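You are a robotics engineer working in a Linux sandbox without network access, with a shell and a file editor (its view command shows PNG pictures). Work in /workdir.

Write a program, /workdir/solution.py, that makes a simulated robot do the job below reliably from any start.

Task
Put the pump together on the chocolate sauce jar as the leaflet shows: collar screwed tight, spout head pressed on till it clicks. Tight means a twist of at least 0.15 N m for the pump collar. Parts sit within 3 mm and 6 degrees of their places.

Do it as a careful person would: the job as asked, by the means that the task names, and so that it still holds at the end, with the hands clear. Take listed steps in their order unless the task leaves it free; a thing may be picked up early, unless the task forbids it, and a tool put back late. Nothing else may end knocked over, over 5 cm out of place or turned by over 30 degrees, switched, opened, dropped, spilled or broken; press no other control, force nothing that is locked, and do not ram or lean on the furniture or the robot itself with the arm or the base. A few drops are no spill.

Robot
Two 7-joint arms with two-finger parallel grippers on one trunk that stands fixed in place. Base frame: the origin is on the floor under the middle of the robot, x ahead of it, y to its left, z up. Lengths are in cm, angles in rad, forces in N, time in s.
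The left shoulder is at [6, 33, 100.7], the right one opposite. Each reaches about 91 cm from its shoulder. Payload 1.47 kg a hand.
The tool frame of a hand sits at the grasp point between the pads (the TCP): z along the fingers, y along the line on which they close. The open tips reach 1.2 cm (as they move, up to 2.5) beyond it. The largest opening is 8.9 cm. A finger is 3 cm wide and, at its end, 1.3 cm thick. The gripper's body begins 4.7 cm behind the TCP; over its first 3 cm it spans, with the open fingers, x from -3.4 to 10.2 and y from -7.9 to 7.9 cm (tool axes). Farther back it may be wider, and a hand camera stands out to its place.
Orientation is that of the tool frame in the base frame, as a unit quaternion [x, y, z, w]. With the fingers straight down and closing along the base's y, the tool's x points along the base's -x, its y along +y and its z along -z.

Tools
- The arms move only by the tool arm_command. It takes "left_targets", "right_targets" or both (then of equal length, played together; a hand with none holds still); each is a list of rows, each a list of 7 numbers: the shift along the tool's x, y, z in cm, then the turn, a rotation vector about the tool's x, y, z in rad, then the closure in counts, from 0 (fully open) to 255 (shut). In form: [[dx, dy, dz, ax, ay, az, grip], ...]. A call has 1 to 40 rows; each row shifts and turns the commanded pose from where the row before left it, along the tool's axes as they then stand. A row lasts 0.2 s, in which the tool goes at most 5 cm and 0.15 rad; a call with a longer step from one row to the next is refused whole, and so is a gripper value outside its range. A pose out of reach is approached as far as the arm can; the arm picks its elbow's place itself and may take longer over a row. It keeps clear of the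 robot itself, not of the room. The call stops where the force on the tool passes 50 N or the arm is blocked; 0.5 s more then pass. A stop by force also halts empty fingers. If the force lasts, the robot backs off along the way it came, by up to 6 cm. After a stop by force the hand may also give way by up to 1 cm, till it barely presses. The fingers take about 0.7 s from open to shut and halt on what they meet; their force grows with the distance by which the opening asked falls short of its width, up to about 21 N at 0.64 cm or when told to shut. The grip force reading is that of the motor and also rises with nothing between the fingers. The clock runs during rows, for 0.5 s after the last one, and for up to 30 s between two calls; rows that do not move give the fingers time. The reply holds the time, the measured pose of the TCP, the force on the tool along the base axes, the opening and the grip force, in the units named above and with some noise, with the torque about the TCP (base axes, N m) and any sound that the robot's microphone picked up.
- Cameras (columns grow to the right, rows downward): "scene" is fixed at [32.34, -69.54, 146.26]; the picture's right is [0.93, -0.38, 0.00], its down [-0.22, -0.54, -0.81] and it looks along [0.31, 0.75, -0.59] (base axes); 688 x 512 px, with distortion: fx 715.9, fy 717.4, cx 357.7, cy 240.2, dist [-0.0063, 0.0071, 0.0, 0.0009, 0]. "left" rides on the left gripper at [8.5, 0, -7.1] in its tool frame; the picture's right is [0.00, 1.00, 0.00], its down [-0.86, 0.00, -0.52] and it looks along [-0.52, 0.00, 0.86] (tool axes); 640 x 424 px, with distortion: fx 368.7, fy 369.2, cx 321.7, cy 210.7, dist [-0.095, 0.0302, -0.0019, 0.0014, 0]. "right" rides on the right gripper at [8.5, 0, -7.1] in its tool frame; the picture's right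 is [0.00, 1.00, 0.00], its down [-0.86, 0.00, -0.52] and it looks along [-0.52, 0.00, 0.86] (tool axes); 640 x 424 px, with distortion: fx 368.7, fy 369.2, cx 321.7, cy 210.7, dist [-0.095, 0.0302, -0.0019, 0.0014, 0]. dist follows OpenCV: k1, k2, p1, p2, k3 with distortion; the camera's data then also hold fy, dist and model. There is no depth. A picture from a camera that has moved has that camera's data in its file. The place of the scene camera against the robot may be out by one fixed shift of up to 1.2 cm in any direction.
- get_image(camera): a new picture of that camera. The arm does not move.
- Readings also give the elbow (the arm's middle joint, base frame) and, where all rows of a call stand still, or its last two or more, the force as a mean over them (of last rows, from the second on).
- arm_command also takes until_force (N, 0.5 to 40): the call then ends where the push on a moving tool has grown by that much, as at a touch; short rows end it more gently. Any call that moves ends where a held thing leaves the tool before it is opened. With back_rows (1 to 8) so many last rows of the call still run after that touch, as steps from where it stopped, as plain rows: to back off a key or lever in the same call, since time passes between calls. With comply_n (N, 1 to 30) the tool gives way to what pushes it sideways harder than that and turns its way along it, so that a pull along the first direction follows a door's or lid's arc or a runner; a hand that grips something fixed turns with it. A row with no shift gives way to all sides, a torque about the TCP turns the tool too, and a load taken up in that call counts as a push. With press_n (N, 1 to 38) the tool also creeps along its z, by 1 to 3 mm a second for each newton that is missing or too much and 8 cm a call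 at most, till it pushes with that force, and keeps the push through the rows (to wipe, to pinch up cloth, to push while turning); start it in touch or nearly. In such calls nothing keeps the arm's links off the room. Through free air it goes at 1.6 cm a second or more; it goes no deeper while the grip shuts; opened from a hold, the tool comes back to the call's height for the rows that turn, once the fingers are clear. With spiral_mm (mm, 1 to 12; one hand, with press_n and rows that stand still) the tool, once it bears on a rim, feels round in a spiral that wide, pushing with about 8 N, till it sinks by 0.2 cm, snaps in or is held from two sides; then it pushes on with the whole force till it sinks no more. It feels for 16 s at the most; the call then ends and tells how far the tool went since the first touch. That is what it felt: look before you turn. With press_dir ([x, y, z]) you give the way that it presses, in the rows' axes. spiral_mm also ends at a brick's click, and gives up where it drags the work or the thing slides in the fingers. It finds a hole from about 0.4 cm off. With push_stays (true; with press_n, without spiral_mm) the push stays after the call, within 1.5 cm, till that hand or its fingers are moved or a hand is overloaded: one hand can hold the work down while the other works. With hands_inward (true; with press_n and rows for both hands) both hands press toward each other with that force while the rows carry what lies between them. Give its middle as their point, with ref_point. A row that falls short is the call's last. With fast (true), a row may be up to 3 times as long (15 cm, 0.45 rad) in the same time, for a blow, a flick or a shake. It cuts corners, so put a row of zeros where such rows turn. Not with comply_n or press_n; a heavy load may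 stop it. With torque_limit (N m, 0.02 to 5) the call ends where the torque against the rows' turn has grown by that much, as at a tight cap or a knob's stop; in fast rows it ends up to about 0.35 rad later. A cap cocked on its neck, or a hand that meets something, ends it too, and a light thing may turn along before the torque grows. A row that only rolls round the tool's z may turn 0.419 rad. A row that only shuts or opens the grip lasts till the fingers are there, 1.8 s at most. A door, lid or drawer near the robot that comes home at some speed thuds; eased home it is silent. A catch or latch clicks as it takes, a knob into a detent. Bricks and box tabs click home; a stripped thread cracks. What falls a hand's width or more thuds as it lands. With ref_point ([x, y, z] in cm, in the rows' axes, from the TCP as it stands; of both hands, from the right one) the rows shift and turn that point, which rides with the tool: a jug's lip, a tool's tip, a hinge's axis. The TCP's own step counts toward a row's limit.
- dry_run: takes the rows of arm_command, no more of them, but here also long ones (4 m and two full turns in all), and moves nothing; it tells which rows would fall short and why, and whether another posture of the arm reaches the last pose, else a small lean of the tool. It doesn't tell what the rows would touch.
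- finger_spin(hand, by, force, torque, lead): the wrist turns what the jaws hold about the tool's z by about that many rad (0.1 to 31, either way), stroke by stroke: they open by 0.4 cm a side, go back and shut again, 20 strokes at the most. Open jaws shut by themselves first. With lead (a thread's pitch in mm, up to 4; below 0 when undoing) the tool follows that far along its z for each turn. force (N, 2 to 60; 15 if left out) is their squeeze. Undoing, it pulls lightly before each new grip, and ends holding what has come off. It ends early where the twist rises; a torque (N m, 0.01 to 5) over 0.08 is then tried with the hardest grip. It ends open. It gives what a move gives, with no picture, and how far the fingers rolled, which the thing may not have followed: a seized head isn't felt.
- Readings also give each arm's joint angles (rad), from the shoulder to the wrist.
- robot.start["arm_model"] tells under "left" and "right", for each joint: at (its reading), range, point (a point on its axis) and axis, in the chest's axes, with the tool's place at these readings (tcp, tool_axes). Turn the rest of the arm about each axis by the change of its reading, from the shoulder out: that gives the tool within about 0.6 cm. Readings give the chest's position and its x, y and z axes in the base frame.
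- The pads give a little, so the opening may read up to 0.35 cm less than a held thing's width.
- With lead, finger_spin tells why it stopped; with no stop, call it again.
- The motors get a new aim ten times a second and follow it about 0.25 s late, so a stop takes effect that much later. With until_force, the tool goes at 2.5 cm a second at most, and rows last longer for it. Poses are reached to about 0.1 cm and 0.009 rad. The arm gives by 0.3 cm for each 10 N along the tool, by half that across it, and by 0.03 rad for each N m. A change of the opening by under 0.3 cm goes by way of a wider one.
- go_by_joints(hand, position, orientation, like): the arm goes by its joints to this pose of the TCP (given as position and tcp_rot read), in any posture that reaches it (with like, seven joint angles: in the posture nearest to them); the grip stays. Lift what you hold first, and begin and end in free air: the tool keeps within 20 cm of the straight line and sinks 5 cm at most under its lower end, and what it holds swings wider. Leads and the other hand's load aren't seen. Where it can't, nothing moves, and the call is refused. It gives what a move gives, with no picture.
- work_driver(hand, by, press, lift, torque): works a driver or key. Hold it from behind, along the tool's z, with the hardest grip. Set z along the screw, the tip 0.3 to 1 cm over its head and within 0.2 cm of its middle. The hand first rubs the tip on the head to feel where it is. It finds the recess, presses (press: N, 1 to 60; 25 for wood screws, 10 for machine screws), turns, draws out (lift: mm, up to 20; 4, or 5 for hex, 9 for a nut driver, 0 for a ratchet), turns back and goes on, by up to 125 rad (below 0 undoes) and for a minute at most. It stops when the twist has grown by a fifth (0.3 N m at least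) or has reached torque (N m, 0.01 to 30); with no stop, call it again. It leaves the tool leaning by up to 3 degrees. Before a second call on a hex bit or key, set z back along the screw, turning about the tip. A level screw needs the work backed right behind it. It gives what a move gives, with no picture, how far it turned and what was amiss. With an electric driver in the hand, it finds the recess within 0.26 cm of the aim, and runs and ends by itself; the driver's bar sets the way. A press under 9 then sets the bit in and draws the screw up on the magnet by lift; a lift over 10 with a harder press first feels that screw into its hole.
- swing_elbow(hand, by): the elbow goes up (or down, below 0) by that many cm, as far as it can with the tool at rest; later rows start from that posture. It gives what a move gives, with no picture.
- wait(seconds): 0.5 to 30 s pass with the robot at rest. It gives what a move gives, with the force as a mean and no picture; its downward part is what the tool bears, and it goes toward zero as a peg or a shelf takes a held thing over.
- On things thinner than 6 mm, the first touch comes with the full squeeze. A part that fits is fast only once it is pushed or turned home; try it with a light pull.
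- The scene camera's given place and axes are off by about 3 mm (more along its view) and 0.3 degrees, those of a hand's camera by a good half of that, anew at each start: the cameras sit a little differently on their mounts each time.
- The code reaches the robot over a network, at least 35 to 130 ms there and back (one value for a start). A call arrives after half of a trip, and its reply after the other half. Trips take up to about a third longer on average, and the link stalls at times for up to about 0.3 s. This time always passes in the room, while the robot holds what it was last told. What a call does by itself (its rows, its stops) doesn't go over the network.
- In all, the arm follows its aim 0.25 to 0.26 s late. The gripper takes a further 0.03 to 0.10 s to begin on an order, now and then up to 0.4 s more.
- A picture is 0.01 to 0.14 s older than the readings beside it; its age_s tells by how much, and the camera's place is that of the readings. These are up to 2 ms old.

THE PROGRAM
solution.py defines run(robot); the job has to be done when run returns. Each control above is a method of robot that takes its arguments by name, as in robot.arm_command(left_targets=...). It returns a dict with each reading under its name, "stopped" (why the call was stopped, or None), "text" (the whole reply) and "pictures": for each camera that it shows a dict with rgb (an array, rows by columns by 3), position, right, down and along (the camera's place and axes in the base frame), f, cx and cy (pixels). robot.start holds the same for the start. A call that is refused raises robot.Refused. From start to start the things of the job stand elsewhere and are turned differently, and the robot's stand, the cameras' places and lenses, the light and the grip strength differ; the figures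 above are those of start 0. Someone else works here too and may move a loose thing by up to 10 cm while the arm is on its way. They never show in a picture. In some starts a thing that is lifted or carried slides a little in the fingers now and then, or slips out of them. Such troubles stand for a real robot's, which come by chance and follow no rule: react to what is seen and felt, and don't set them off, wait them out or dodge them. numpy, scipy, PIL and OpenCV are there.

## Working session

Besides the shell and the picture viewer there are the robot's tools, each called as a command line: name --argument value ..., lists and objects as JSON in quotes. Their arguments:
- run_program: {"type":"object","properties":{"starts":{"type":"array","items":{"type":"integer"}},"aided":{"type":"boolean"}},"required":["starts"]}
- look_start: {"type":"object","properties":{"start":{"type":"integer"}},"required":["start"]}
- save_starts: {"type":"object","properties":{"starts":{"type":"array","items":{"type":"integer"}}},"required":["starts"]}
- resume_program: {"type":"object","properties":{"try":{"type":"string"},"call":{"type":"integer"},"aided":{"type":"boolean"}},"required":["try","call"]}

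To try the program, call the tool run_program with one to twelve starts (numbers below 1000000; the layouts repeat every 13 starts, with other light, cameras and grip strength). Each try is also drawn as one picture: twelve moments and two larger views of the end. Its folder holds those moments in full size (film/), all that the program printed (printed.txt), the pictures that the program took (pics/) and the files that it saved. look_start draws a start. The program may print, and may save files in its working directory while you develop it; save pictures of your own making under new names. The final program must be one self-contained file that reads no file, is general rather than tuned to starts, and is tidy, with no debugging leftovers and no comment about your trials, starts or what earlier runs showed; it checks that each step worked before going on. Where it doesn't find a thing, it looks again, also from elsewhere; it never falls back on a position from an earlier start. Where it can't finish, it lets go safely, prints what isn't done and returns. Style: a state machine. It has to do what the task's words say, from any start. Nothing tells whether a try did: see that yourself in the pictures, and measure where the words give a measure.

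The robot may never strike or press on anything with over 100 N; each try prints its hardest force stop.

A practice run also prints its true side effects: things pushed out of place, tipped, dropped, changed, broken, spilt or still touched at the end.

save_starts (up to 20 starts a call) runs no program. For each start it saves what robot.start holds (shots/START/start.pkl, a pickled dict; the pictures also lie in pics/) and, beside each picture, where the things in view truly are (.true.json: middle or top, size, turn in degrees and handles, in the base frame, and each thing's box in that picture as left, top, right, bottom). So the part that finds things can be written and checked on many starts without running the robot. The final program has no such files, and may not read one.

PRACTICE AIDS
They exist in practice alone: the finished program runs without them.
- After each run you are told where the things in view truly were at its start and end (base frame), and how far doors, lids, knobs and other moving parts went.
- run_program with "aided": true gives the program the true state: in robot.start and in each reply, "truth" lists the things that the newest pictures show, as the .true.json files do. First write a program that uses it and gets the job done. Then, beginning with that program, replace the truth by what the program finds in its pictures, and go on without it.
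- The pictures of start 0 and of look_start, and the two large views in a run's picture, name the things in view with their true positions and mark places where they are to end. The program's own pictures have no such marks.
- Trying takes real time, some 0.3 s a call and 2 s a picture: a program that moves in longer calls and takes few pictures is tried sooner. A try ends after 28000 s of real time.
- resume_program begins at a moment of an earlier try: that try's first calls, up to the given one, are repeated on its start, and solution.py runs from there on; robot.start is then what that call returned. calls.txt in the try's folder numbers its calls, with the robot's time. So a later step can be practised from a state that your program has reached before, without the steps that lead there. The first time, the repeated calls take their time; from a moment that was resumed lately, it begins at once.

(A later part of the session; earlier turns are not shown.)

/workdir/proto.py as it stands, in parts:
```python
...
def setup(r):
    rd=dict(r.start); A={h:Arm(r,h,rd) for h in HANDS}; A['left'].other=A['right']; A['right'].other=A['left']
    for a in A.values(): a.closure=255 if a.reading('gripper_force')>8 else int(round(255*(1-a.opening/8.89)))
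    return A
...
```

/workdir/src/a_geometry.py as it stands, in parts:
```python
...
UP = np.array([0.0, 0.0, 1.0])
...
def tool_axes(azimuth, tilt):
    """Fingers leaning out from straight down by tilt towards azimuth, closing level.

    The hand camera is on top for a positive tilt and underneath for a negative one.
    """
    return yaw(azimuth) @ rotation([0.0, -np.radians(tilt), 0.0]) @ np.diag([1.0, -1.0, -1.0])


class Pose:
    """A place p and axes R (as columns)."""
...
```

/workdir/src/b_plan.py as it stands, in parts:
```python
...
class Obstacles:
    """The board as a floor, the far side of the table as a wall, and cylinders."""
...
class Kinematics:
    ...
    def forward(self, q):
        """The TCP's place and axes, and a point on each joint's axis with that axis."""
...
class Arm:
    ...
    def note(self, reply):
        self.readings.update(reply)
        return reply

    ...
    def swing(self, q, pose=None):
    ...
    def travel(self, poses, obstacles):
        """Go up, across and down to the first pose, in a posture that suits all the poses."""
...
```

resume_program --try "007_start0" --call 19 --aided true

```text
start 0: the program ran to its end; ended at 33 s after 8 calls; force stops 0; side effects: pump barrel is still touched; picture: runs/008_start0/film.png
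truly, at the start (base frame, cm): pump barrel middle [67.7, -9.6, 76.3], turned 143.0 degrees; pump spring middle [55.9, 9.7, 76.8], turned -17.0 degrees; pump plunger middle [62.5, 20.0, 79.0], turned -90.0 degrees; pump collar middle [73.6, -24.6, 76.2], turned -16.0 degrees; spout head middle [56.0, 3.3, 76.3], turned -75.0 degrees; chocolate sauce jar middle [69.5, 6.0, 81.7], turned -90.0 degrees; sauce pump board middle [73.5, 6.0, 76.1], turned -90.0 degrees
truly, at the end (base frame, cm): pump barrel middle [67.9, 5.0, 99.1], turned 117.0 degrees; pump spring middle [55.9, 9.7, 76.8], turned -17.0 degrees; pump plunger middle [62.5, 20.0, 79.0], turned -90.0 degrees; pump collar middle [73.6, -24.6, 76.2], turned -16.0 degrees; spout head middle [56.0, 3.3, 76.3], turned -75.0 degrees; chocolate sauce jar middle [69.5, 6.0, 81.7], turned -90.0 degrees; sauce pump board middle [73.5, 6.0, 76.1], turned -90.0 degrees
['stopped', 'text', 'clock', 'left_position', 'left_tcp_rot', 'left_wrist_force', 'left_moment', 'left_width', 'left_gripper_force', 'left_joint angles', 'left_elbow', 'right_position', 'right_tcp_rot', 'right_wrist_force', 'right_moment', 'right_width', 'right_gripper_force', 'right_joint angles', 'right_elbow', 'chest position', 'chest axes', 'truth', 'pictures', 'arm_model']
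try (0, 0, 0) [[-0.13  1.38  1.33  1.74 -0.06 -1.18 -1.24]] [ True]
   !! refused go_by_joints it found no way there; nothing moved
try (0, 0, 2) [[-0.14  1.35  1.35  1.75 -0.02 -1.17 -1.26]] [ True]
   !! refused go_by_joints it found no way there; nothing moved
try (0, 0, 4) [[-0.14  1.31  1.38  1.75  0.03 -1.16 -1.28]] [ True]
  #1 t=31.9 go_by r 0  [ 68.18   5.47 105.65] az 25.0 tilt 95.0 F [0.1, -1.4, -0.3] M [0.0, 0.01, -0.01] w 2.78 21.1 q [ 1.45  1.48 -1.56  1.87  0.06 -0.87  1.45]
   !! refused go_by_joints it found no way there; nothing moved
try (0, 0, 8) [[-0.15  1.23  1.43  1.74  0.12 -1.13 -1.32]] [ True]
   !! refused go_by_joints it found no way there; nothing moved
try (-10, -10, 0) [[-0.49  1.29  1.36  2.34 -0.09 -1.42 -1.21]] [ True]
   !! refused go_by_joints it found no way there; nothing moved
try (-10, -10, 8) [[-0.55  1.14  1.56  2.34  0.14 -1.34 -1.24]] [ True]
   !! refused go_by_joints it found no way there; nothing moved
  #2 t=33.4 arm_c r 2  [ 68.41   5.28 101.58] az 25.0 tilt 94.9 F [-0.3, -0.2, -0.2] M [0.0, 0.03, -0.02] w 2.78 20.7
```

```bash
cd /workdir; cat > p2.py <<'E'
def job(r):
    A=setup(r); L,a=A['left'],A['right']
    J=np.array([69.5,6,88.7]); obs=Obstacles(Z,95,[(J-UP*13.9,J,5.6)])
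    for b in (L,a): b.travel([Pose([58,b.model.side*32,104],tool_axes(-10*b.model.side,30))],obs)
    print('elbow',r.state['right_elbow'])
    for by in(-6,-6,-6,6,6):
        a.note(r.swing_elbow(hand='right',by=by)); print(a.q,r.state['right_elbow'])
    a.aim=a.pose
    base=np.array([-0.7,1.1,1.33,1.74,-0.07,0.2,-1.0])
    def tr(q):
        print('ask',q)
        try: a.swing(q)
        except r.Refused: pass
    tr(np.array([-0.9,1.1,1.5,1.9,-0.7,0.6,-0.2]))
    for q6 in np.arange(0.2,-1.55,-0.25):
        q=base.copy(); q[5]=q6; tr(q)
        if np.abs(a.q-q).max()>.1: break
E
cat src/a_geometry.py src/b_plan.py dev.py proto.py p2.py > solution.py
```

```text
(no output)
```

run_program --starts '[0]'

```text
start 0: the program ran to its end; ended at 31 s after 18 calls; force stops 0; side effects: none; picture: runs/009_start0/film.png
truly, at the start (base frame, cm): pump barrel middle [67.7, -9.6, 76.3], turned 143.0 degrees; pump spring middle [55.9, 9.7, 76.8], turned -17.0 degrees; pump plunger middle [62.5, 20.0, 79.0], turned -90.0 degrees; pump collar middle [73.6, -24.6, 76.2], turned -16.0 degrees; spout head middle [56.0, 3.3, 76.3], turned -75.0 degrees; chocolate sauce jar middle [69.5, 6.0, 81.7], turned -90.0 degrees; sauce pump board middle [73.5, 6.0, 76.1], turned -90.0 degrees
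truly, at the end (base frame, cm): pump barrel middle [67.7, -9.6, 76.3], turned 143.0 degrees; pump spring middle [55.9, 9.7, 76.8], turned -17.0 degrees; pump plunger middle [62.5, 20.0, 79.0], turned -90.0 degrees; pump collar middle [73.6, -24.6, 76.2], turned -16.0 degrees; spout head middle [56.0, 3.3, 76.3], turned -75.0 degrees; slim battery pack middle [96.0, -23.0, 135.3], turned -90.0 degrees; slim battery pack middle [96.0, -17.5, 135.3], turned -90.0 degrees; chocolate sauce jar middle [69.5, 6.0, 81.7], turned -90.0 degrees; sauce pump board middle [73.5, 6.0, 76.1], turned -90.0 degrees
2.19 -0.87  0.83  0.42] [7.68, -50.75, 124.58]
  #7 t=15.7 swing r 0 {'by': -6} [ 57.98 -32.01 103.99] az 10.2 tilt 30.0 F [-0.1, 0.4, -0.2] M [0.01, -0.01, 0.04] w 8.89 0.2
[ 1.57 -0.99 -1.18  2.15 -1.16  1.09  0.58] [10.69, -56.14, 118.33]
  #8 t=16.8 swing r 0 {'by': -6} [ 57.98 -32.02 104.01] az 10.2 tilt 30.0 F [-0.5, -1.0, 0.2] M [0.0, 0.03, 0.0] w 8.89 0.2
[ 1.7  -1.25 -1.11  2.14 -1.36  1.34  0.65] [14.37, -59.26, 112.32]
  #9 t=17.9 swing r 0 {'by': 6} [ 58.02 -32.09 103.95] az 10.1 tilt 29.9 F [0.2, -0.3, 0.1] M [-0.04, -0.01, -0.02] w 8.89 0.1
[ 1.57 -1.   -1.18  2.15 -1.17  1.1   0.58] [10.93, -56.53, 118.16]
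  #10 t=19.0 swing r 0 {'by': 6} [ 58.01 -32.1  103.96] az 10.1 tilt 29.9 F [-0.3, -0.2, 0.6] M [0.0, -0.03, -0.01] w 8.89 0.0
[ 1.4  -0.71 -1.19  2.19 -0.89  0.84  0.43] [7.93, -51.0, 124.44]
ask [-0.9  1.1  1.5  1.9 -0.7  0.6 -0.2]
  #11 t=23.1 go_by r 0  [63.18 -6.75 97.89] az 56.9 tilt 47.8 F [0.4, 0.5, -0.1] M [0.0, 0.01, 0.03] w 8.89 0.0 q [-0.9   1.06  1.48  1.91 -0.65  0.58 -0.23]
ask [-0.7   1.1   1.33  1.74 -0.07  0.2  -1.  ]
  #12 t=24.8 go_by r 0  [ 72.76  -5.31 100.07] az 60.9 tilt 67.8 F [0.9, 1.0, -0.1] M [0.01, 0.02, -0.01] w 8.89 0.1 q [-0.7   1.1   1.33  1.74 -0.09  0.21 -0.98]
ask [-0.7   1.1   1.33  1.74 -0.07 -0.05 -1.  ]
  #13 t=25.8 go_by r 0  [ 76.8   -8.99 103.51] az 49.3 tilt 74.9 F [0.2, 0.8, -0.5] M [0.01, -0.01, 0.0] w 8.89 0.1 q [-0.7   1.11  1.33  1.74 -0.1  -0.05 -0.98]
ask [-0.7   1.1   1.33  1.74 -0.07 -0.3  -1.  ]
  #14 t=26.9 go_by r 0  [ 79.51 -13.63 107.03] az 37.4 tilt 82.2 F [-0.7, 0.9, 0.1] M [0.03, -0.03, -0.03] w 8.89 0.0 q [-0.7   1.09  1.32  1.74 -0.1  -0.3  -0.97]
ask [-0.7   1.1   1.33  1.74 -0.07 -0.55 -1.  ]
  #15 t=27.9 go_by r 0  [ 80.8  -18.91 110.6 ] az 25.5 tilt 90.1 F [0.5, 0.7, -0.5] M [-0.01, 0.02, 0.0] w 8.89 0.0 q [-0.7   1.08  1.3   1.74 -0.1  -0.55 -0.95]
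ask [-0.7   1.1   1.33  1.74 -0.07 -0.8  -1.  ]
  #16 t=29.0 go_by r 0  [ 80.52 -24.51 113.8 ] az 13.7 tilt 97.8 F [0.4, -0.9, -0.5] M [-0.03, -0.01, 0.02] w 8.89 0.0 q [-0.7   1.06  1.29  1.74 -0.09 -0.79 -0.93]
ask [-0.7   1.1   1.33  1.74 -0.07 -1.05 -1.  ]
  #17 t=30.1 go_by r 0  [ 78.68 -29.98 116.52] az 1.6 tilt 105.5 F [-0.5, -1.0, 0.1] M [-0.01, 0.02, 0.03] w 8.89 0.1 q [-0.68  1.05  1.27  1.74 -0.06 -1.05 -0.93]
ask [-0.7   1.1   1.33  1.74 -0.07 -1.3  -1.  ]
  #18 t=31.2 go_by r 0  [ 75.46 -35.19 118.68] az -9.7 tilt 112.0 F [0.8, 1.0, -0.5] M [0.03, 0.01, 0.01] w 8.89 0.0 q [-0.68  1.03  1.25  1.74 -0.03 -1.3  -0.92]
```

```bash
cd /workdir; d=$(ls -d runs/* | tail -1); echo $d; cut -c1-230 $d/printed.txt | head -22
```

```text
runs/009_start0
  #1 t=3.5 go_by l 0  [ 52.67  25.65 104.13] az -80.8 tilt 38.4 F [-0.4, 0.7, -0.3] M [0.02, 0.0, 0.0] w 8.87 0.0 q [-0.74  0.02  1.22  1.92 -0.69  1.41 -0.64]
  #2 t=4.9 go_by l 0  [ 54.44  27.74 104.07] az -56.9 tilt 28.4 F [0.5, -0.5, 0.8] M [0.0, 0.02, 0.02] w 8.87 0.0 q [-1.28  0.33  1.78  1.93 -0.83  1.41 -0.23]
  #3 t=6.5 go_by l 0  [ 57.98  31.97 104.  ] az -9.7 tilt 30.2 F [-1.1, 0.7, 0.8] M [-0.01, 0.01, -0.02] w 8.87 0.2 q [-1.58  0.97  1.96  2.16 -1.15  1.07  0.58]
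  #4 t=7.3 arm_c l 1  [ 57.99  31.97 103.98] az -9.9 tilt 30.0 F [-0.5, -0.1, 0.7] M [0.02, -0.01, 0.01] w 8.87 0.1
  #5 t=12.8 arm_c r 23  [ 57.91 -32.09 104.02] az 10.1 tilt 30.0 F [0.1, 0.5, -0.5] M [0.02, -0.03, 0.0] w 8.89 0.0
elbow [5.01, -34.84, 130.4]
  #6 t=14.6 swing r 0 {'by': -6} [ 57.97 -32.   103.97] az 10.1 tilt 29.9 F [0.7, 0.4, 0.3] M [-0.02, 0.0, -0.04] w 8.89 0.1
[ 1.4  -0.69 -1.19  2.19 -0.87  0.83  0.42] [7.68, -50.75, 124.58]
  #7 t=15.7 swing r 0 {'by': -6} [ 57.98 -32.01 103.99] az 10.2 tilt 30.0 F [-0.1, 0.4, -0.2] M [0.01, -0.01, 0.04] w 8.89 0.2
[ 1.57 -0.99 -1.18  2.15 -1.16  1.09  0.58] [10.69, -56.14, 118.33]
  #8 t=16.8 swing r 0 {'by': -6} [ 57.98 -32.02 104.01] az 10.2 tilt 30.0 F [-0.5, -1.0, 0.2] M [0.0, 0.03, 0.0] w 8.89 0.2
[ 1.7  -1.25 -1.11  2.14 -1.36  1.34  0.65] [14.37, -59.26, 112.32]
  #9 t=17.9 swing r 0 {'by': 6} [ 58.02 -32.09 103.95] az 10.1 tilt 29.9 F [0.2, -0.3, 0.1] M [-0.04, -0.01, -0.02] w 8.89 0.1
[ 1.57 -1.   -1.18  2.15 -1.17  1.1   0.58] [10.93, -56.53, 118.16]
  #10 t=19.0 swing r 0 {'by': 6} [ 58.01 -32.1  103.96] az 10.1 tilt 29.9 F [-0.3, -0.2, 0.6] M [0.0, -0.03, -0.01] w 8.89 0.0
[ 1.4  -0.71 -1.19  2.19 -0.89  0.84  0.43] [7.93, -51.0, 124.44]
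ask [-0.9  1.1  1.5  1.9 -0.7  0.6 -0.2]
  #11 t=23.1 go_by r 0  [63.18 -6.75 97.89] az 56.9 tilt 47.8 F [0.4, 0.5, -0.1] M [0.0, 0.01, 0.03] w 8.89 0.0 q [-0.9   1.06  1.48  1.91 -0.65  0.58 -0.23]
ask [-0.7   1.1   1.33  1.74 -0.07  0.2  -1.  ]
  #12 t=24.8 go_by r 0  [ 72.76  -5.31 100.07] az 60.9 tilt 67.8 F [0.9, 1.0, -0.1] M [0.01, 0.02, -0.01] w 8.89 0.1 q [-0.7   1.1   1.33  1.74 -0.09  0.21 -0.98]
ask [-0.7   1.1   1.33  1.74 -0.07 -0.05 -1.  ]
  #13 t=25.8 go_by r 0  [ 76.8   -8.99 103.51] az 49.3 tilt 74.9 F [0.2, 0.8, -0.5] M [0.01, -0.01, 0.0] w 8.89 0.1 q [-0.7   1.11  1.33  1.74 -0.1  -0.05 -0.98]
```

```bash
cd /workdir; cat > p2.py <<'E'
def job(r):
    A=setup(r); L,a=A['left'],A['right']
    q0=a.q; q1=np.array([-0.13,1.38,1.33,1.74,-0.07,-1.18,-1.24])
    ends=a.model.forward(np.array([q0,q1]))[0]
    for s in np.linspace(0,1,7)[1:]:
        q=q0+(q1-q0)*s; print('ask',q,a.model.forward(q[None])[0],a.model.forward(q[None])[2][0,[3,5]])
        try: a.swing(q)
        except r.Refused: pass
E
cat src/a_geometry.py src/b_plan.py dev.py proto.py p2.py > solution.py
```

```text
(no output)
```

resume_program --try "007_start0" --call 19 --aided true

```text
start 0: the program ran to its end; ended at 34 s after 6 calls; force stops 0; side effects: pump barrel is still touched; picture: runs/010_start0/film.png
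truly, at the start (base frame, cm): pump barrel middle [67.7, -9.6, 76.3], turned 143.0 degrees; pump spring middle [55.9, 9.7, 76.8], turned -17.0 degrees; pump plunger middle [62.5, 20.0, 79.0], turned -90.0 degrees; pump collar middle [73.6, -24.6, 76.2], turned -16.0 degrees; spout head middle [56.0, 3.3, 76.3], turned -75.0 degrees; chocolate sauce jar middle [69.5, 6.0, 81.7], turned -90.0 degrees; sauce pump board middle [73.5, 6.0, 76.1], turned -90.0 degrees
truly, at the end (base frame, cm): pump barrel middle [69.6, 5.9, 99.1], turned 115.0 degrees; pump spring middle [55.9, 9.7, 76.8], turned -17.0 degrees; pump plunger middle [62.5, 20.0, 79.0], turned -90.0 degrees; pump collar middle [73.6, -24.6, 76.2], turned -16.0 degrees; spout head middle [56.0, 3.3, 76.3], turned -75.0 degrees; chocolate sauce jar middle [69.5, 6.0, 81.7], turned -90.0 degrees; sauce pump board middle [73.5, 6.0, 76.1], turned -90.0 degrees
ask [-0.41  0.8   1.08  1.81 -0.21 -0.05 -0.89] [[ 69.2    3.88 101.27]] [[ 28.78 -37.8  119.27]
 [ 51.35 -13.89 106.94]]
  #1 t=28.6 go_by r 0  [ 69.2    3.88 101.21] az 62.1 tilt 62.9 F [0.2, 0.2, -0.7] M [0.02, 0.01, 0.02] w 2.78 20.2 q [-0.41  0.81  1.07  1.81 -0.25 -0.06 -0.85]
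ask [-0.35  0.92  1.13  1.79 -0.18 -0.28 -0.96] [[ 69.35   6.95 103.56]] [[ 30.78 -37.05 116.71]
 [ 50.31 -10.45 104.72]]
  #2 t=29.6 go_by r 0  [ 69.38   6.96 103.54] az 57.7 tilt 74.3 F [-0.3, -0.2, -0.5] M [-0.02, -0.01, 0.03] w 2.78 21.0 q [-0.35  0.92  1.1   1.78 -0.27 -0.28 -0.86]
ask [-0.3   1.03  1.18  1.78 -0.15 -0.5  -1.03] [[ 69.44   8.35 105.1 ]] [[ 32.48 -36.02 113.98]
 [ 48.92  -7.14 102.66]]
  #3 t=30.8 go_by r 0  [ 69.44   8.37 105.12] az 50.8 tilt 83.7 F [0.4, -0.2, -0.5] M [-0.02, 0.0, 0.02] w 2.78 20.9 q [-0.29  1.02  1.15  1.78 -0.19 -0.51 -0.97]
ask [-0.24  1.15  1.23  1.77 -0.12 -0.73 -1.1 ] [[ 69.43   8.33 105.5 ]] [[ 33.84 -34.75 111.1 ]
 [ 47.25  -4.   100.73]]
  #4 t=31.9 go_by r 0  [ 69.48   8.33 105.46] az 43.1 tilt 90.7 F [-0.6, -0.5, -0.8] M [0.02, 0.02, 0.01] w 2.78 20.6 q [-0.24  1.14  1.22  1.76 -0.13 -0.73 -1.08]
ask [-0.19  1.26  1.28  1.75 -0.1  -0.95 -1.17] [[ 69.15   7.19 104.49]] [[ 34.83 -33.3  108.12]
 [ 45.33  -1.08  98.92]]
  #5 t=32.9 go_by r 0  [ 69.13   7.28 104.44] az 34.2 tilt 94.6 F [-0.6, 0.3, -0.2] M [-0.01, -0.01, -0.05] w 2.78 20.4 q [-0.19  1.29  1.32  1.75 -0.08 -0.95 -1.22]
ask [-0.13  1.38  1.33  1.74 -0.07 -1.18 -1.24] [[ 68.32   5.29 102.07]] [[ 35.42 -31.71 105.05]
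 [ 43.23   1.61  97.2 ]]
  #6 t=33.9 go_by r 0  [ 68.35   5.29 102.08] az 24.8 tilt 95.7 F [-0.9, 1.0, -0.3] M [0.01, -0.02, -0.04] w 2.78 21.1 q [-0.12  1.33  1.28  1.74 -0.06 -1.18 -1.18]
```

```bash
cd /workdir && ls && cat src/a_geometry.py src/b_plan.py
```

```text
cam.py
crop.py
dev.py
kin.py
kin2.py
lib0.py
lib1.py
lib2.py
mock.py
mont.py
p2.py
pics
proto.py
runs
shots
solution.py
src
start0
t2.py
t3.py
t4.py
t_ik.py
tab.py
v
import enum
import itertools
from dataclasses import dataclass, field

import cv2
import numpy as np
from scipy.optimize import least_squares, minimize
from scipy.spatial.transform import Rotation

# ---------------------------------------------------------------------------
# Geometry. Lengths are in cm, in the robot's base frame unless stated.
# ---------------------------------------------------------------------------

UP = np.array([0.0, 0.0, 1.0])
HANDS = ("left", "right")


def unit(v):
    return v / np.linalg.norm(v, axis=-1, keepdims=True)


def rotation(vector):
    return Rotation.from_rotvec(vector).as_matrix()


def rotation_vector(matrix):
    return Rotation.from_matrix(matrix).as_rotvec()


def yaw(degrees):
    return rotation(UP * np.radians(degrees))


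def heading(v):
    return np.degrees(np.arctan2(v[1], v[0]))


def wrap(degrees):
    return (degrees + 180.0) % 360.0 - 180.0


def lean(a, b=UP):
    """The angle between two directions, in degrees."""
    return np.degrees(np.arccos(np.clip(unit(a) @ unit(b), -1.0, 1.0)))


def tool_axes(azimuth, tilt):
    """Fingers leaning out from straight down by tilt towards azimuth, closing level.

    The hand camera is on top for a positive tilt and underneath for a negative one.
    """
    return yaw(azimuth) @ rotation([0.0, -np.radians(tilt), 0.0]) @ np.diag([1.0, -1.0, -1.0])


class Pose:
    """A place p and axes R (as columns)."""

    def __init__(self, p, R=None):
        self.p = np.array(p, float)
        self.R = np.eye(3) if R is None else np.array(R, float)

    def __matmul__(self, other):
        return Pose(self.p + self.R @ other.p, self.R @ other.R)

    @property
    def axis(self):
        return self.R[:, 2]

    def inverse(self):
        return Pose(-self.R.T @ self.p, self.R.T)

    def apply(self, points):
        return np.asarray(points) @ self.R.T + self.p

    def shifted(self, shift):
        return Pose(self.p + shift, self.R)

    def raised(self, height):
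        return self.shifted(UP * height)

    def turned(self, R, about):
        return Pose(about + R @ (self.p - about), R @ self.R)

    def steps_to(self, goal, step, turn):
        """Even steps to goal, of at most step cm and turn rad each."""
        w = rotation_vector(self.R.T @ goal.R)
        n = int(np.ceil(max(np.linalg.norm(goal.p - self.p) / step, np.linalg.norm(w) / turn, 1e-6)))
        return [Pose(self.p + (goal.p - self.p) * k / n, self.R @ rotation(w * k / n))
                for k in range(1, n + 1)]


def along_path(start, poses, step=3.0, turn=0.14):
    steps = [start]
    for pose in poses:
        steps += steps[-1].steps_to(pose, step, turn)
    return steps[1:]


# ---------------------------------------------------------------------------
# Kinematics and clearance
# ---------------------------------------------------------------------------

FULL_OPENING = 8.89
EASY_POSTURE = np.array([-0.6, 1.05, 1.35, 1.8, -1.6, 0.75, 0.9])
POSTURE_SPREAD = np.array([0.5, 0.3, 0.5, 0.4, 1.6, 0.8, 1.8])


def tip_reach(opening):
    """How far the finger tips reach beyond the TCP."""
    return float(np.interp(opening, [0.0, 2.2, 4.4, 6.7, 8.9], [2.5, 2.5, 2.35, 1.9, 1.2]))


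def hand_spheres(opening):
    """The gripper as spheres (x, y, z, radius) in the tool frame."""
    tip, half = tip_reach(opening), opening / 2
    spheres = [(9.3, 0, -8, 2.4), (6, 0, -11, 1.2), (0, 0, -16, 4.6), (0, 0, -20, 4.2), (0, 0, -24, 4.6)]
    spheres += [(x, 0, -6.1, 1.6) for x in (-0.6, 2.0)]
    for s in (-1, 1):
        spheres += [(x, s * (half + 0.65), tip - z, 0.65)
                    for x in (-0.85, 0.0, 0.85) for z in (0.7, 1.8, 2.9, 4.0)]
        spheres += [(x, s * (half + 0.3), tip - 0.3, 0.3) for x in (-1.25, 1.25)]
        spheres += [(x, s * (half + 1.5), tip - 5.3, 1.3) for x in (-0.4, 0.4)]
        spheres += [(0, s * 7.2, -5.3, 1.0), (0, s * 7.3, -6.8, 1.1), (0, s * 5.8, -7.8, 1.1)]
        spheres += [(x, s * y, -6.1, 1.6) for x in (-0.6, 2.0) for y in (1.8, 3.6)]
        spheres += [(0.3, s * 1.8, z, 3.5) for z in (-9.5, -12.5)]
        spheres += [(-4.5, s * 0.8, z, 1.6) for z in (-8.8, -10.6)]
    return np.array(spheres, float)


def placed(spheres, p, R):
    """Spheres of a moving frame, for many poses (p, R) of that frame."""
    centres = np.einsum("nij,mj->nmi", R, spheres[:, :3]) + p[:, None]
    return np.concatenate([centres, np.broadcast_to(spheres[:, 3:], (*centres.shape[:2], 1))], 2)


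class Obstacles:
    """The board as a floor, the far side of the table as a wall, and cylinders."""

    def __init__(self, floor, wall, cylinders):
        self.floor, self.wall = floor, wall
        self.cylinders = cylinders

    def gap_to_things(self, spheres):
        centres, gap = spheres[..., :3], self.wall - spheres[..., 0]
        for foot, top, radius in self.cylinders:
            length = np.linalg.norm(top - foot)
            offset = centres - (foot + top) / 2
            height = offset @ ((top - foot) / length)
            out = np.sqrt(np.maximum((offset ** 2).sum(-1) - height ** 2, 0.0)) - radius
            over = np.abs(height) - length / 2
            gap = np.minimum(gap, np.hypot(np.maximum(out, 0), np.maximum(over, 0))
                             + np.minimum(np.maximum(out, over), 0))
        return (gap - spheres[..., 3]).min(-1)

    def gap_to_floor(self, spheres):
        return (spheres[..., 2] - spheres[..., 3]).min(-1) - self.floor

    def gap(self, spheres):
        return np.minimum(self.gap_to_things(spheres), self.gap_to_floor(spheres))


class Kinematics:
    """One arm's model. Joint angles q come in batches, one posture to a row."""

    def __init__(self, start, hand):
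        model, chest = start["arm_model"][hand], np.array(start["chest position"])
        self.side = 1 if hand == "left" else -1
        self.at = np.array(model["at"])
        self.low, self.high = np.array(model["range"]).T
        self.points = np.array(model["point"]) + chest
        self.axes = unit(np.array(model["axis"]))
        self.cross = np.array([np.cross(np.eye(3), axis) for axis in self.axes])
        self.tool = Pose(np.array(model["tcp"]) + chest, np.array(model["tool_axes"]).T)
        self.shoulder = self.points[0]
        spread = np.random.default_rng(0).normal(size=(48, 7)) * POSTURE_SPREAD
        self.seeds = np.clip(EASY_POSTURE + spread, self.low, self.high)

    def forward(self, q):
        """The TCP's place and axes, and a point on each joint's axis with that axis."""
        R, shift = np.tile(np.eye(3), (len(q), 1, 1)), np.zeros((len(q), 3))
        points, axes = np.empty((2, len(q), 7, 3))
        angle = (q - self.at)[..., None, None]
        for i, K in enumerate(self.cross):
            points[:, i], axes[:, i] = R @ self.points[i] + shift, R @ self.axes[i]
            R = R @ (np.eye(3) + np.sin(angle[:, i]) * K + (1 - np.cos(angle[:, i])) * (K @ K))
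            shift = points[:, i] - R @ self.points[i]
        return R @ self.tool.p + shift, R @ self.tool.R, points, axes

    @staticmethod
    def jacobian(p, points, axes):
        return np.concatenate([np.cross(axes, p[:, None] - points) / 30, axes], 2).transpose(0, 2, 1)

    def solve(self, pose, q, rounds):
        """Least-motion steps from q to the pose, as the arm makes them; also who got there."""
        for _ in range(rounds + 1):
            p, R, points, axes = self.forward(q)
            error = np.c_[(pose.p - p) / 30, rotation_vector(pose.R @ R.transpose(0, 2, 1))]
            J = self.jacobian(p, points, axes)
            JT = J.transpose(0, 2, 1)
            step = (JT @ np.linalg.solve(J @ JT + 5e-4 * np.eye(6), error[..., None]))[..., 0]
            step *= np.minimum(1, 0.4 / (np.abs(step).max(1, keepdims=True) + 1e-9))
            q = np.clip(q + step, self.low, self.high)
        return q, np.abs(error).max(1) < 3e-3

    def solve_place(self, places, q):
        """The postures nearest to q that put the TCP at these places, however it is turned."""
        for _ in range(12):
            p, _, points, axes = self.forward(q)
            J = self.jacobian(p, points, axes)[:, :3]
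            JT = J.transpose(0, 2, 1)
            step = (JT @ np.linalg.solve(J @ JT + 0.02 * np.eye(3), (places - p)[..., None] / 30))[..., 0]
            q = np.clip(q + step, self.low + 0.05, self.high - 0.05)
        return q

    def strain(self, q):
        """0 for an easy posture, more near a joint's end or a singular one, infinite at them."""
        p, _, points, axes = self.forward(q)
        agility = np.linalg.svd(self.jacobian(p, points, axes), compute_uv=False)[:, -1]
        margin = np.minimum(q - self.low, self.high - q).min(1)
        margin = np.minimum(margin, np.minimum(2.95 - q[:, 3], 2.4 - q[:, 5]))
        elbow = points[:, 3] - self.shoulder
        reach = unit(points[:, 5] - self.shoulder)
        outward = unit(np.cross(UP, reach))
        swivel = np.arctan2(self.side * (elbow * outward).sum(1), (elbow * np.cross(reach, outward)).sum(1))
        strain = (np.maximum(0, 1 - agility / 0.22) * 2 + np.maximum(0, 1 - margin / 0.6) * 1.5
                  + np.maximum(0, np.abs(swivel - 0.8) - 0.4))
        return np.where((agility < 0.045) | (margin < 0.1), np.inf, strain)

    def follow(self, q, poses):
        """The postures along the poses, and the worst strain up to each."""
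        postures, strains, worst = [], [], np.zeros(len(q))
        for pose in poses:
            q, there = self.solve(pose, q, 3)
            worst = np.maximum(worst, np.where(there, self.strain(q), np.inf))
            postures.append(q)
            strains.append(worst)
        return np.array(postures), np.array(strains)

    def link_spheres(self, q):
        points = self.forward(q)[2]
        shoulder, elbow, wrist, flange = points[:, 0], points[:, 3], points[:, 5], points[:, 6]
        centres = [shoulder, (shoulder + elbow) / 2, elbow, (2 * elbow + wrist) / 3,
                   (elbow + 2 * wrist) / 3, wrist, flange]
        radii = np.broadcast_to([[8.0], [9.0], [9.5], [9.0], [8.0], [7.5], [4.5]], (len(q), 7, 1))
        return np.concatenate([np.stack(centres, 1), radii], 2)


class Arm:
    """One arm: its readings, its moves, and routes that keep it clear of the table's things."""

    def __init__(self, robot, hand, readings):
        self.robot, self.hand, self.readings = robot, hand, readings
        self.model = Kinematics(robot.start, hand)
        self.aim = self.pose
        self.closure = 0
        self.load = np.zeros((0, 4))
        self.mount_error = np.zeros(6)
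        self.other = None

    def reading(self, name):
        return np.array(self.readings[f"{self.hand}_{name}"], float)

    @property
    def pose(self):
        return Pose(self.reading("position"), Rotation.from_quat(self.reading("tcp_rot")).as_matrix())

    @property
    def q(self):
        return self.reading("joint angles")

    @property
    def opening(self):
        return float(self.reading("width"))

    def note(self, reply):
        self.readings.update(reply)
        return reply

    def move(self, *poses, step=3.0, turn=0.14, still=0, **options):
        """Straight moves through the poses, then still rows. Returns the last reply."""
        steps = along_path(self.aim, poses, step, turn)
        steps += [(steps or [self.aim])[-1]] * still
        for first in range(0, len(steps), 40):
            rows = []
            for pose in steps[first:first + 40]:
                change = self.aim.inverse() @ pose
                rows.append([*change.p.tolist(), *rotation_vector(change.R).tolist(), self.closure])
                self.aim = pose
            reply = self.note(self.robot.arm_command(**{f"{self.hand}_targets": rows}, **options))
            if reply["stopped"] or "press_n" in options or "comply_n" in options:
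                self.aim = self.pose
                break
        return reply

    def grip(self, opening):
        self.closure = int(np.clip(round(255 * (1 - opening / FULL_OPENING)), 0, 255))
        self.move(still=1)

    def spheres(self, q):
        p, R, _, _ = self.model.forward(q)
        hand = np.r_[hand_spheres(self.opening), self.load]
        return np.concatenate([placed(hand, p, R), self.model.link_spheres(q)], 1)

    def gap_to_other(self, spheres):
        other = self.other.spheres(self.other.q[None])[0]
        mine, other = spheres[:, spheres[0, :, 3] > 1.05], other[other[:, 3] > 1.05]
        distance = np.linalg.norm(mine[:, :, None, :3] - other[:, :3], axis=-1)
        return (distance - mine[:, :, None, 3] - other[:, 3]).min((1, 2))

    def posture_for(self, poses, obstacles):
        """The best posture in which to begin a run through the poses, and its strain."""
        model = self.model
        q, there = model.solve(poses[-1], np.r_[model.seeds, self.q[None]], 30)
        q = q[there & np.isfinite(model.strain(q))]
        if not len(q):
            return None, np.inf
        postures, strains = model.follow(q, [poses[-1]] + along_path(poses[-1], poses[-2::-1], 4.0))
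        links = model.link_spheres(postures.reshape(-1, 7))
        gap = obstacles.gap(links).reshape(len(postures), -1).min(0)
        cost = (strains[-1] + 0.06 * np.abs(postures[-1] - self.q).sum(1)
                + 0.04 * np.abs(postures[-1] - EASY_POSTURE).sum(1) + np.where(gap < 1.0, np.inf, 0))
        best = cost.argmin()
        return (postures[-1, best], strains[-1, best]) if np.isfinite(cost[best]) else (None, np.inf)

    def column(self, pose, q, obstacles):
        """Poses with postures, up from this one in steps, drawn in where the reach ends."""
        column = [(pose, q)]
        inward = unit((self.model.shoulder - pose.p) * [1, 1, 0])
        least = min(1.0, obstacles.gap_to_things(self.spheres(q[None]))[0] - 0.3)
        while pose.p[2] < obstacles.floor + 34:
            for pull in (0.0, 2.5, 6.0):
                higher = pose.shifted(UP * 4 + inward * pull)
                postures, strains = self.model.follow(q[None], along_path(pose, [higher], 2.0))
                if (strains[-1, 0] < 2.2 or pull > 5 and np.isfinite(strains[-1, 0])) \
                        and obstacles.gap_to_things(self.spheres(postures[:, 0])).min() > least:
                    break
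            else:
                break
            pose, q = higher, postures[-1, 0]
            column.append((pose, q))
        return column

    def is_clear(self, q, obstacles):
        spheres = self.spheres(q)
        return obstacles.gap(spheres).min() > 2.0 and self.gap_to_other(spheres).min() > 2.0

    def swing_is_clear(self, q0, q1, obstacles):
        q = np.linspace(q0, q1, 6 + int(np.abs(q1 - q0).max() / 0.08))
        p = self.model.forward(q)[0]
        return (np.linalg.norm(p - np.linspace(p[0], p[-1], len(p)), axis=1).max() < 10
                and p[:, 2].min() > min(p[0, 2], p[-1, 2]) - 3.5 and self.is_clear(q, obstacles))

    def swings_between(self, q0, q1, obstacles):
        """Postures that lead from q0 to q1 by straight swings of the joints, or None."""
        ends = self.model.forward(np.array([q0, q1]))[0]
        chain = self.model.solve_place(np.linspace(*ends, 9), np.linspace(q0, q1, 9))
        stops = [0]
        while stops[-1] < 8:
            here = stops[-1]
            stops.append(next((k for k in range(8, here, -1)
                               if self.swing_is_clear(chain[here], chain[k], obstacles)), None))
            if stops[-1] is None:
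                return None
        return chain[stops[1:]]

    def swing(self, q, pose=None):
        if pose is None:
            p, R, _, _ = self.model.forward(q[None])
            pose = Pose(p[0], R[0])
        reply = self.note(self.robot.go_by_joints(
            hand=self.hand, position=pose.p.tolist(),
            orientation=Rotation.from_matrix(pose.R).as_quat().tolist(), like=q.tolist()))
        self.aim = self.pose if reply["stopped"] else pose
        return reply

    def travel(self, poses, obstacles):
        """Go up, across and down to the first pose, in a posture that suits all the poses."""
        model = self.model
        q, strain = self.posture_for(poses, obstacles)
        if q is None:
            return False
        outs, ins = self.column(self.aim, self.q, obstacles), self.column(poses[0], q, obstacles)
        by_joints = None
        for height in np.arange(min(self.aim.p[2], poses[0].p[2]), obstacles.floor + 42, 4.0):
            rise, fall = ([c for c in column if c is column[0] or c[0].p[2] < height + 2]
                          for column in (outs, ins))
            up, down = [p for p, _ in rise[1:]], [p for p, _ in fall[::-1]]
            across = along_path(rise[-1][0], down[:1])
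            postures, strains = model.follow(rise[-1][1][None], across + along_path(down[0], down[1:] + poses[1:]))
            if strains[-1, 0] < strain + 0.4 and self.is_clear(postures[:len(across), 0], obstacles):
                self.move(*up, *down, still=1)
                return True
            if by_joints is None:
                stops = self.swings_between(rise[-1][1], fall[-1][1], obstacles)
                by_joints = None if stops is None else (up, stops, down)
            else:
                break
        if by_joints is None:
            return False
        up, stops, down = by_joints
        if up:
            self.move(*up)
        for stop in stops[:-1]:
            self.swing(stop)
        self.swing(stops[-1], down[0])
        self.move(*down[1:], still=1)
        return True
```

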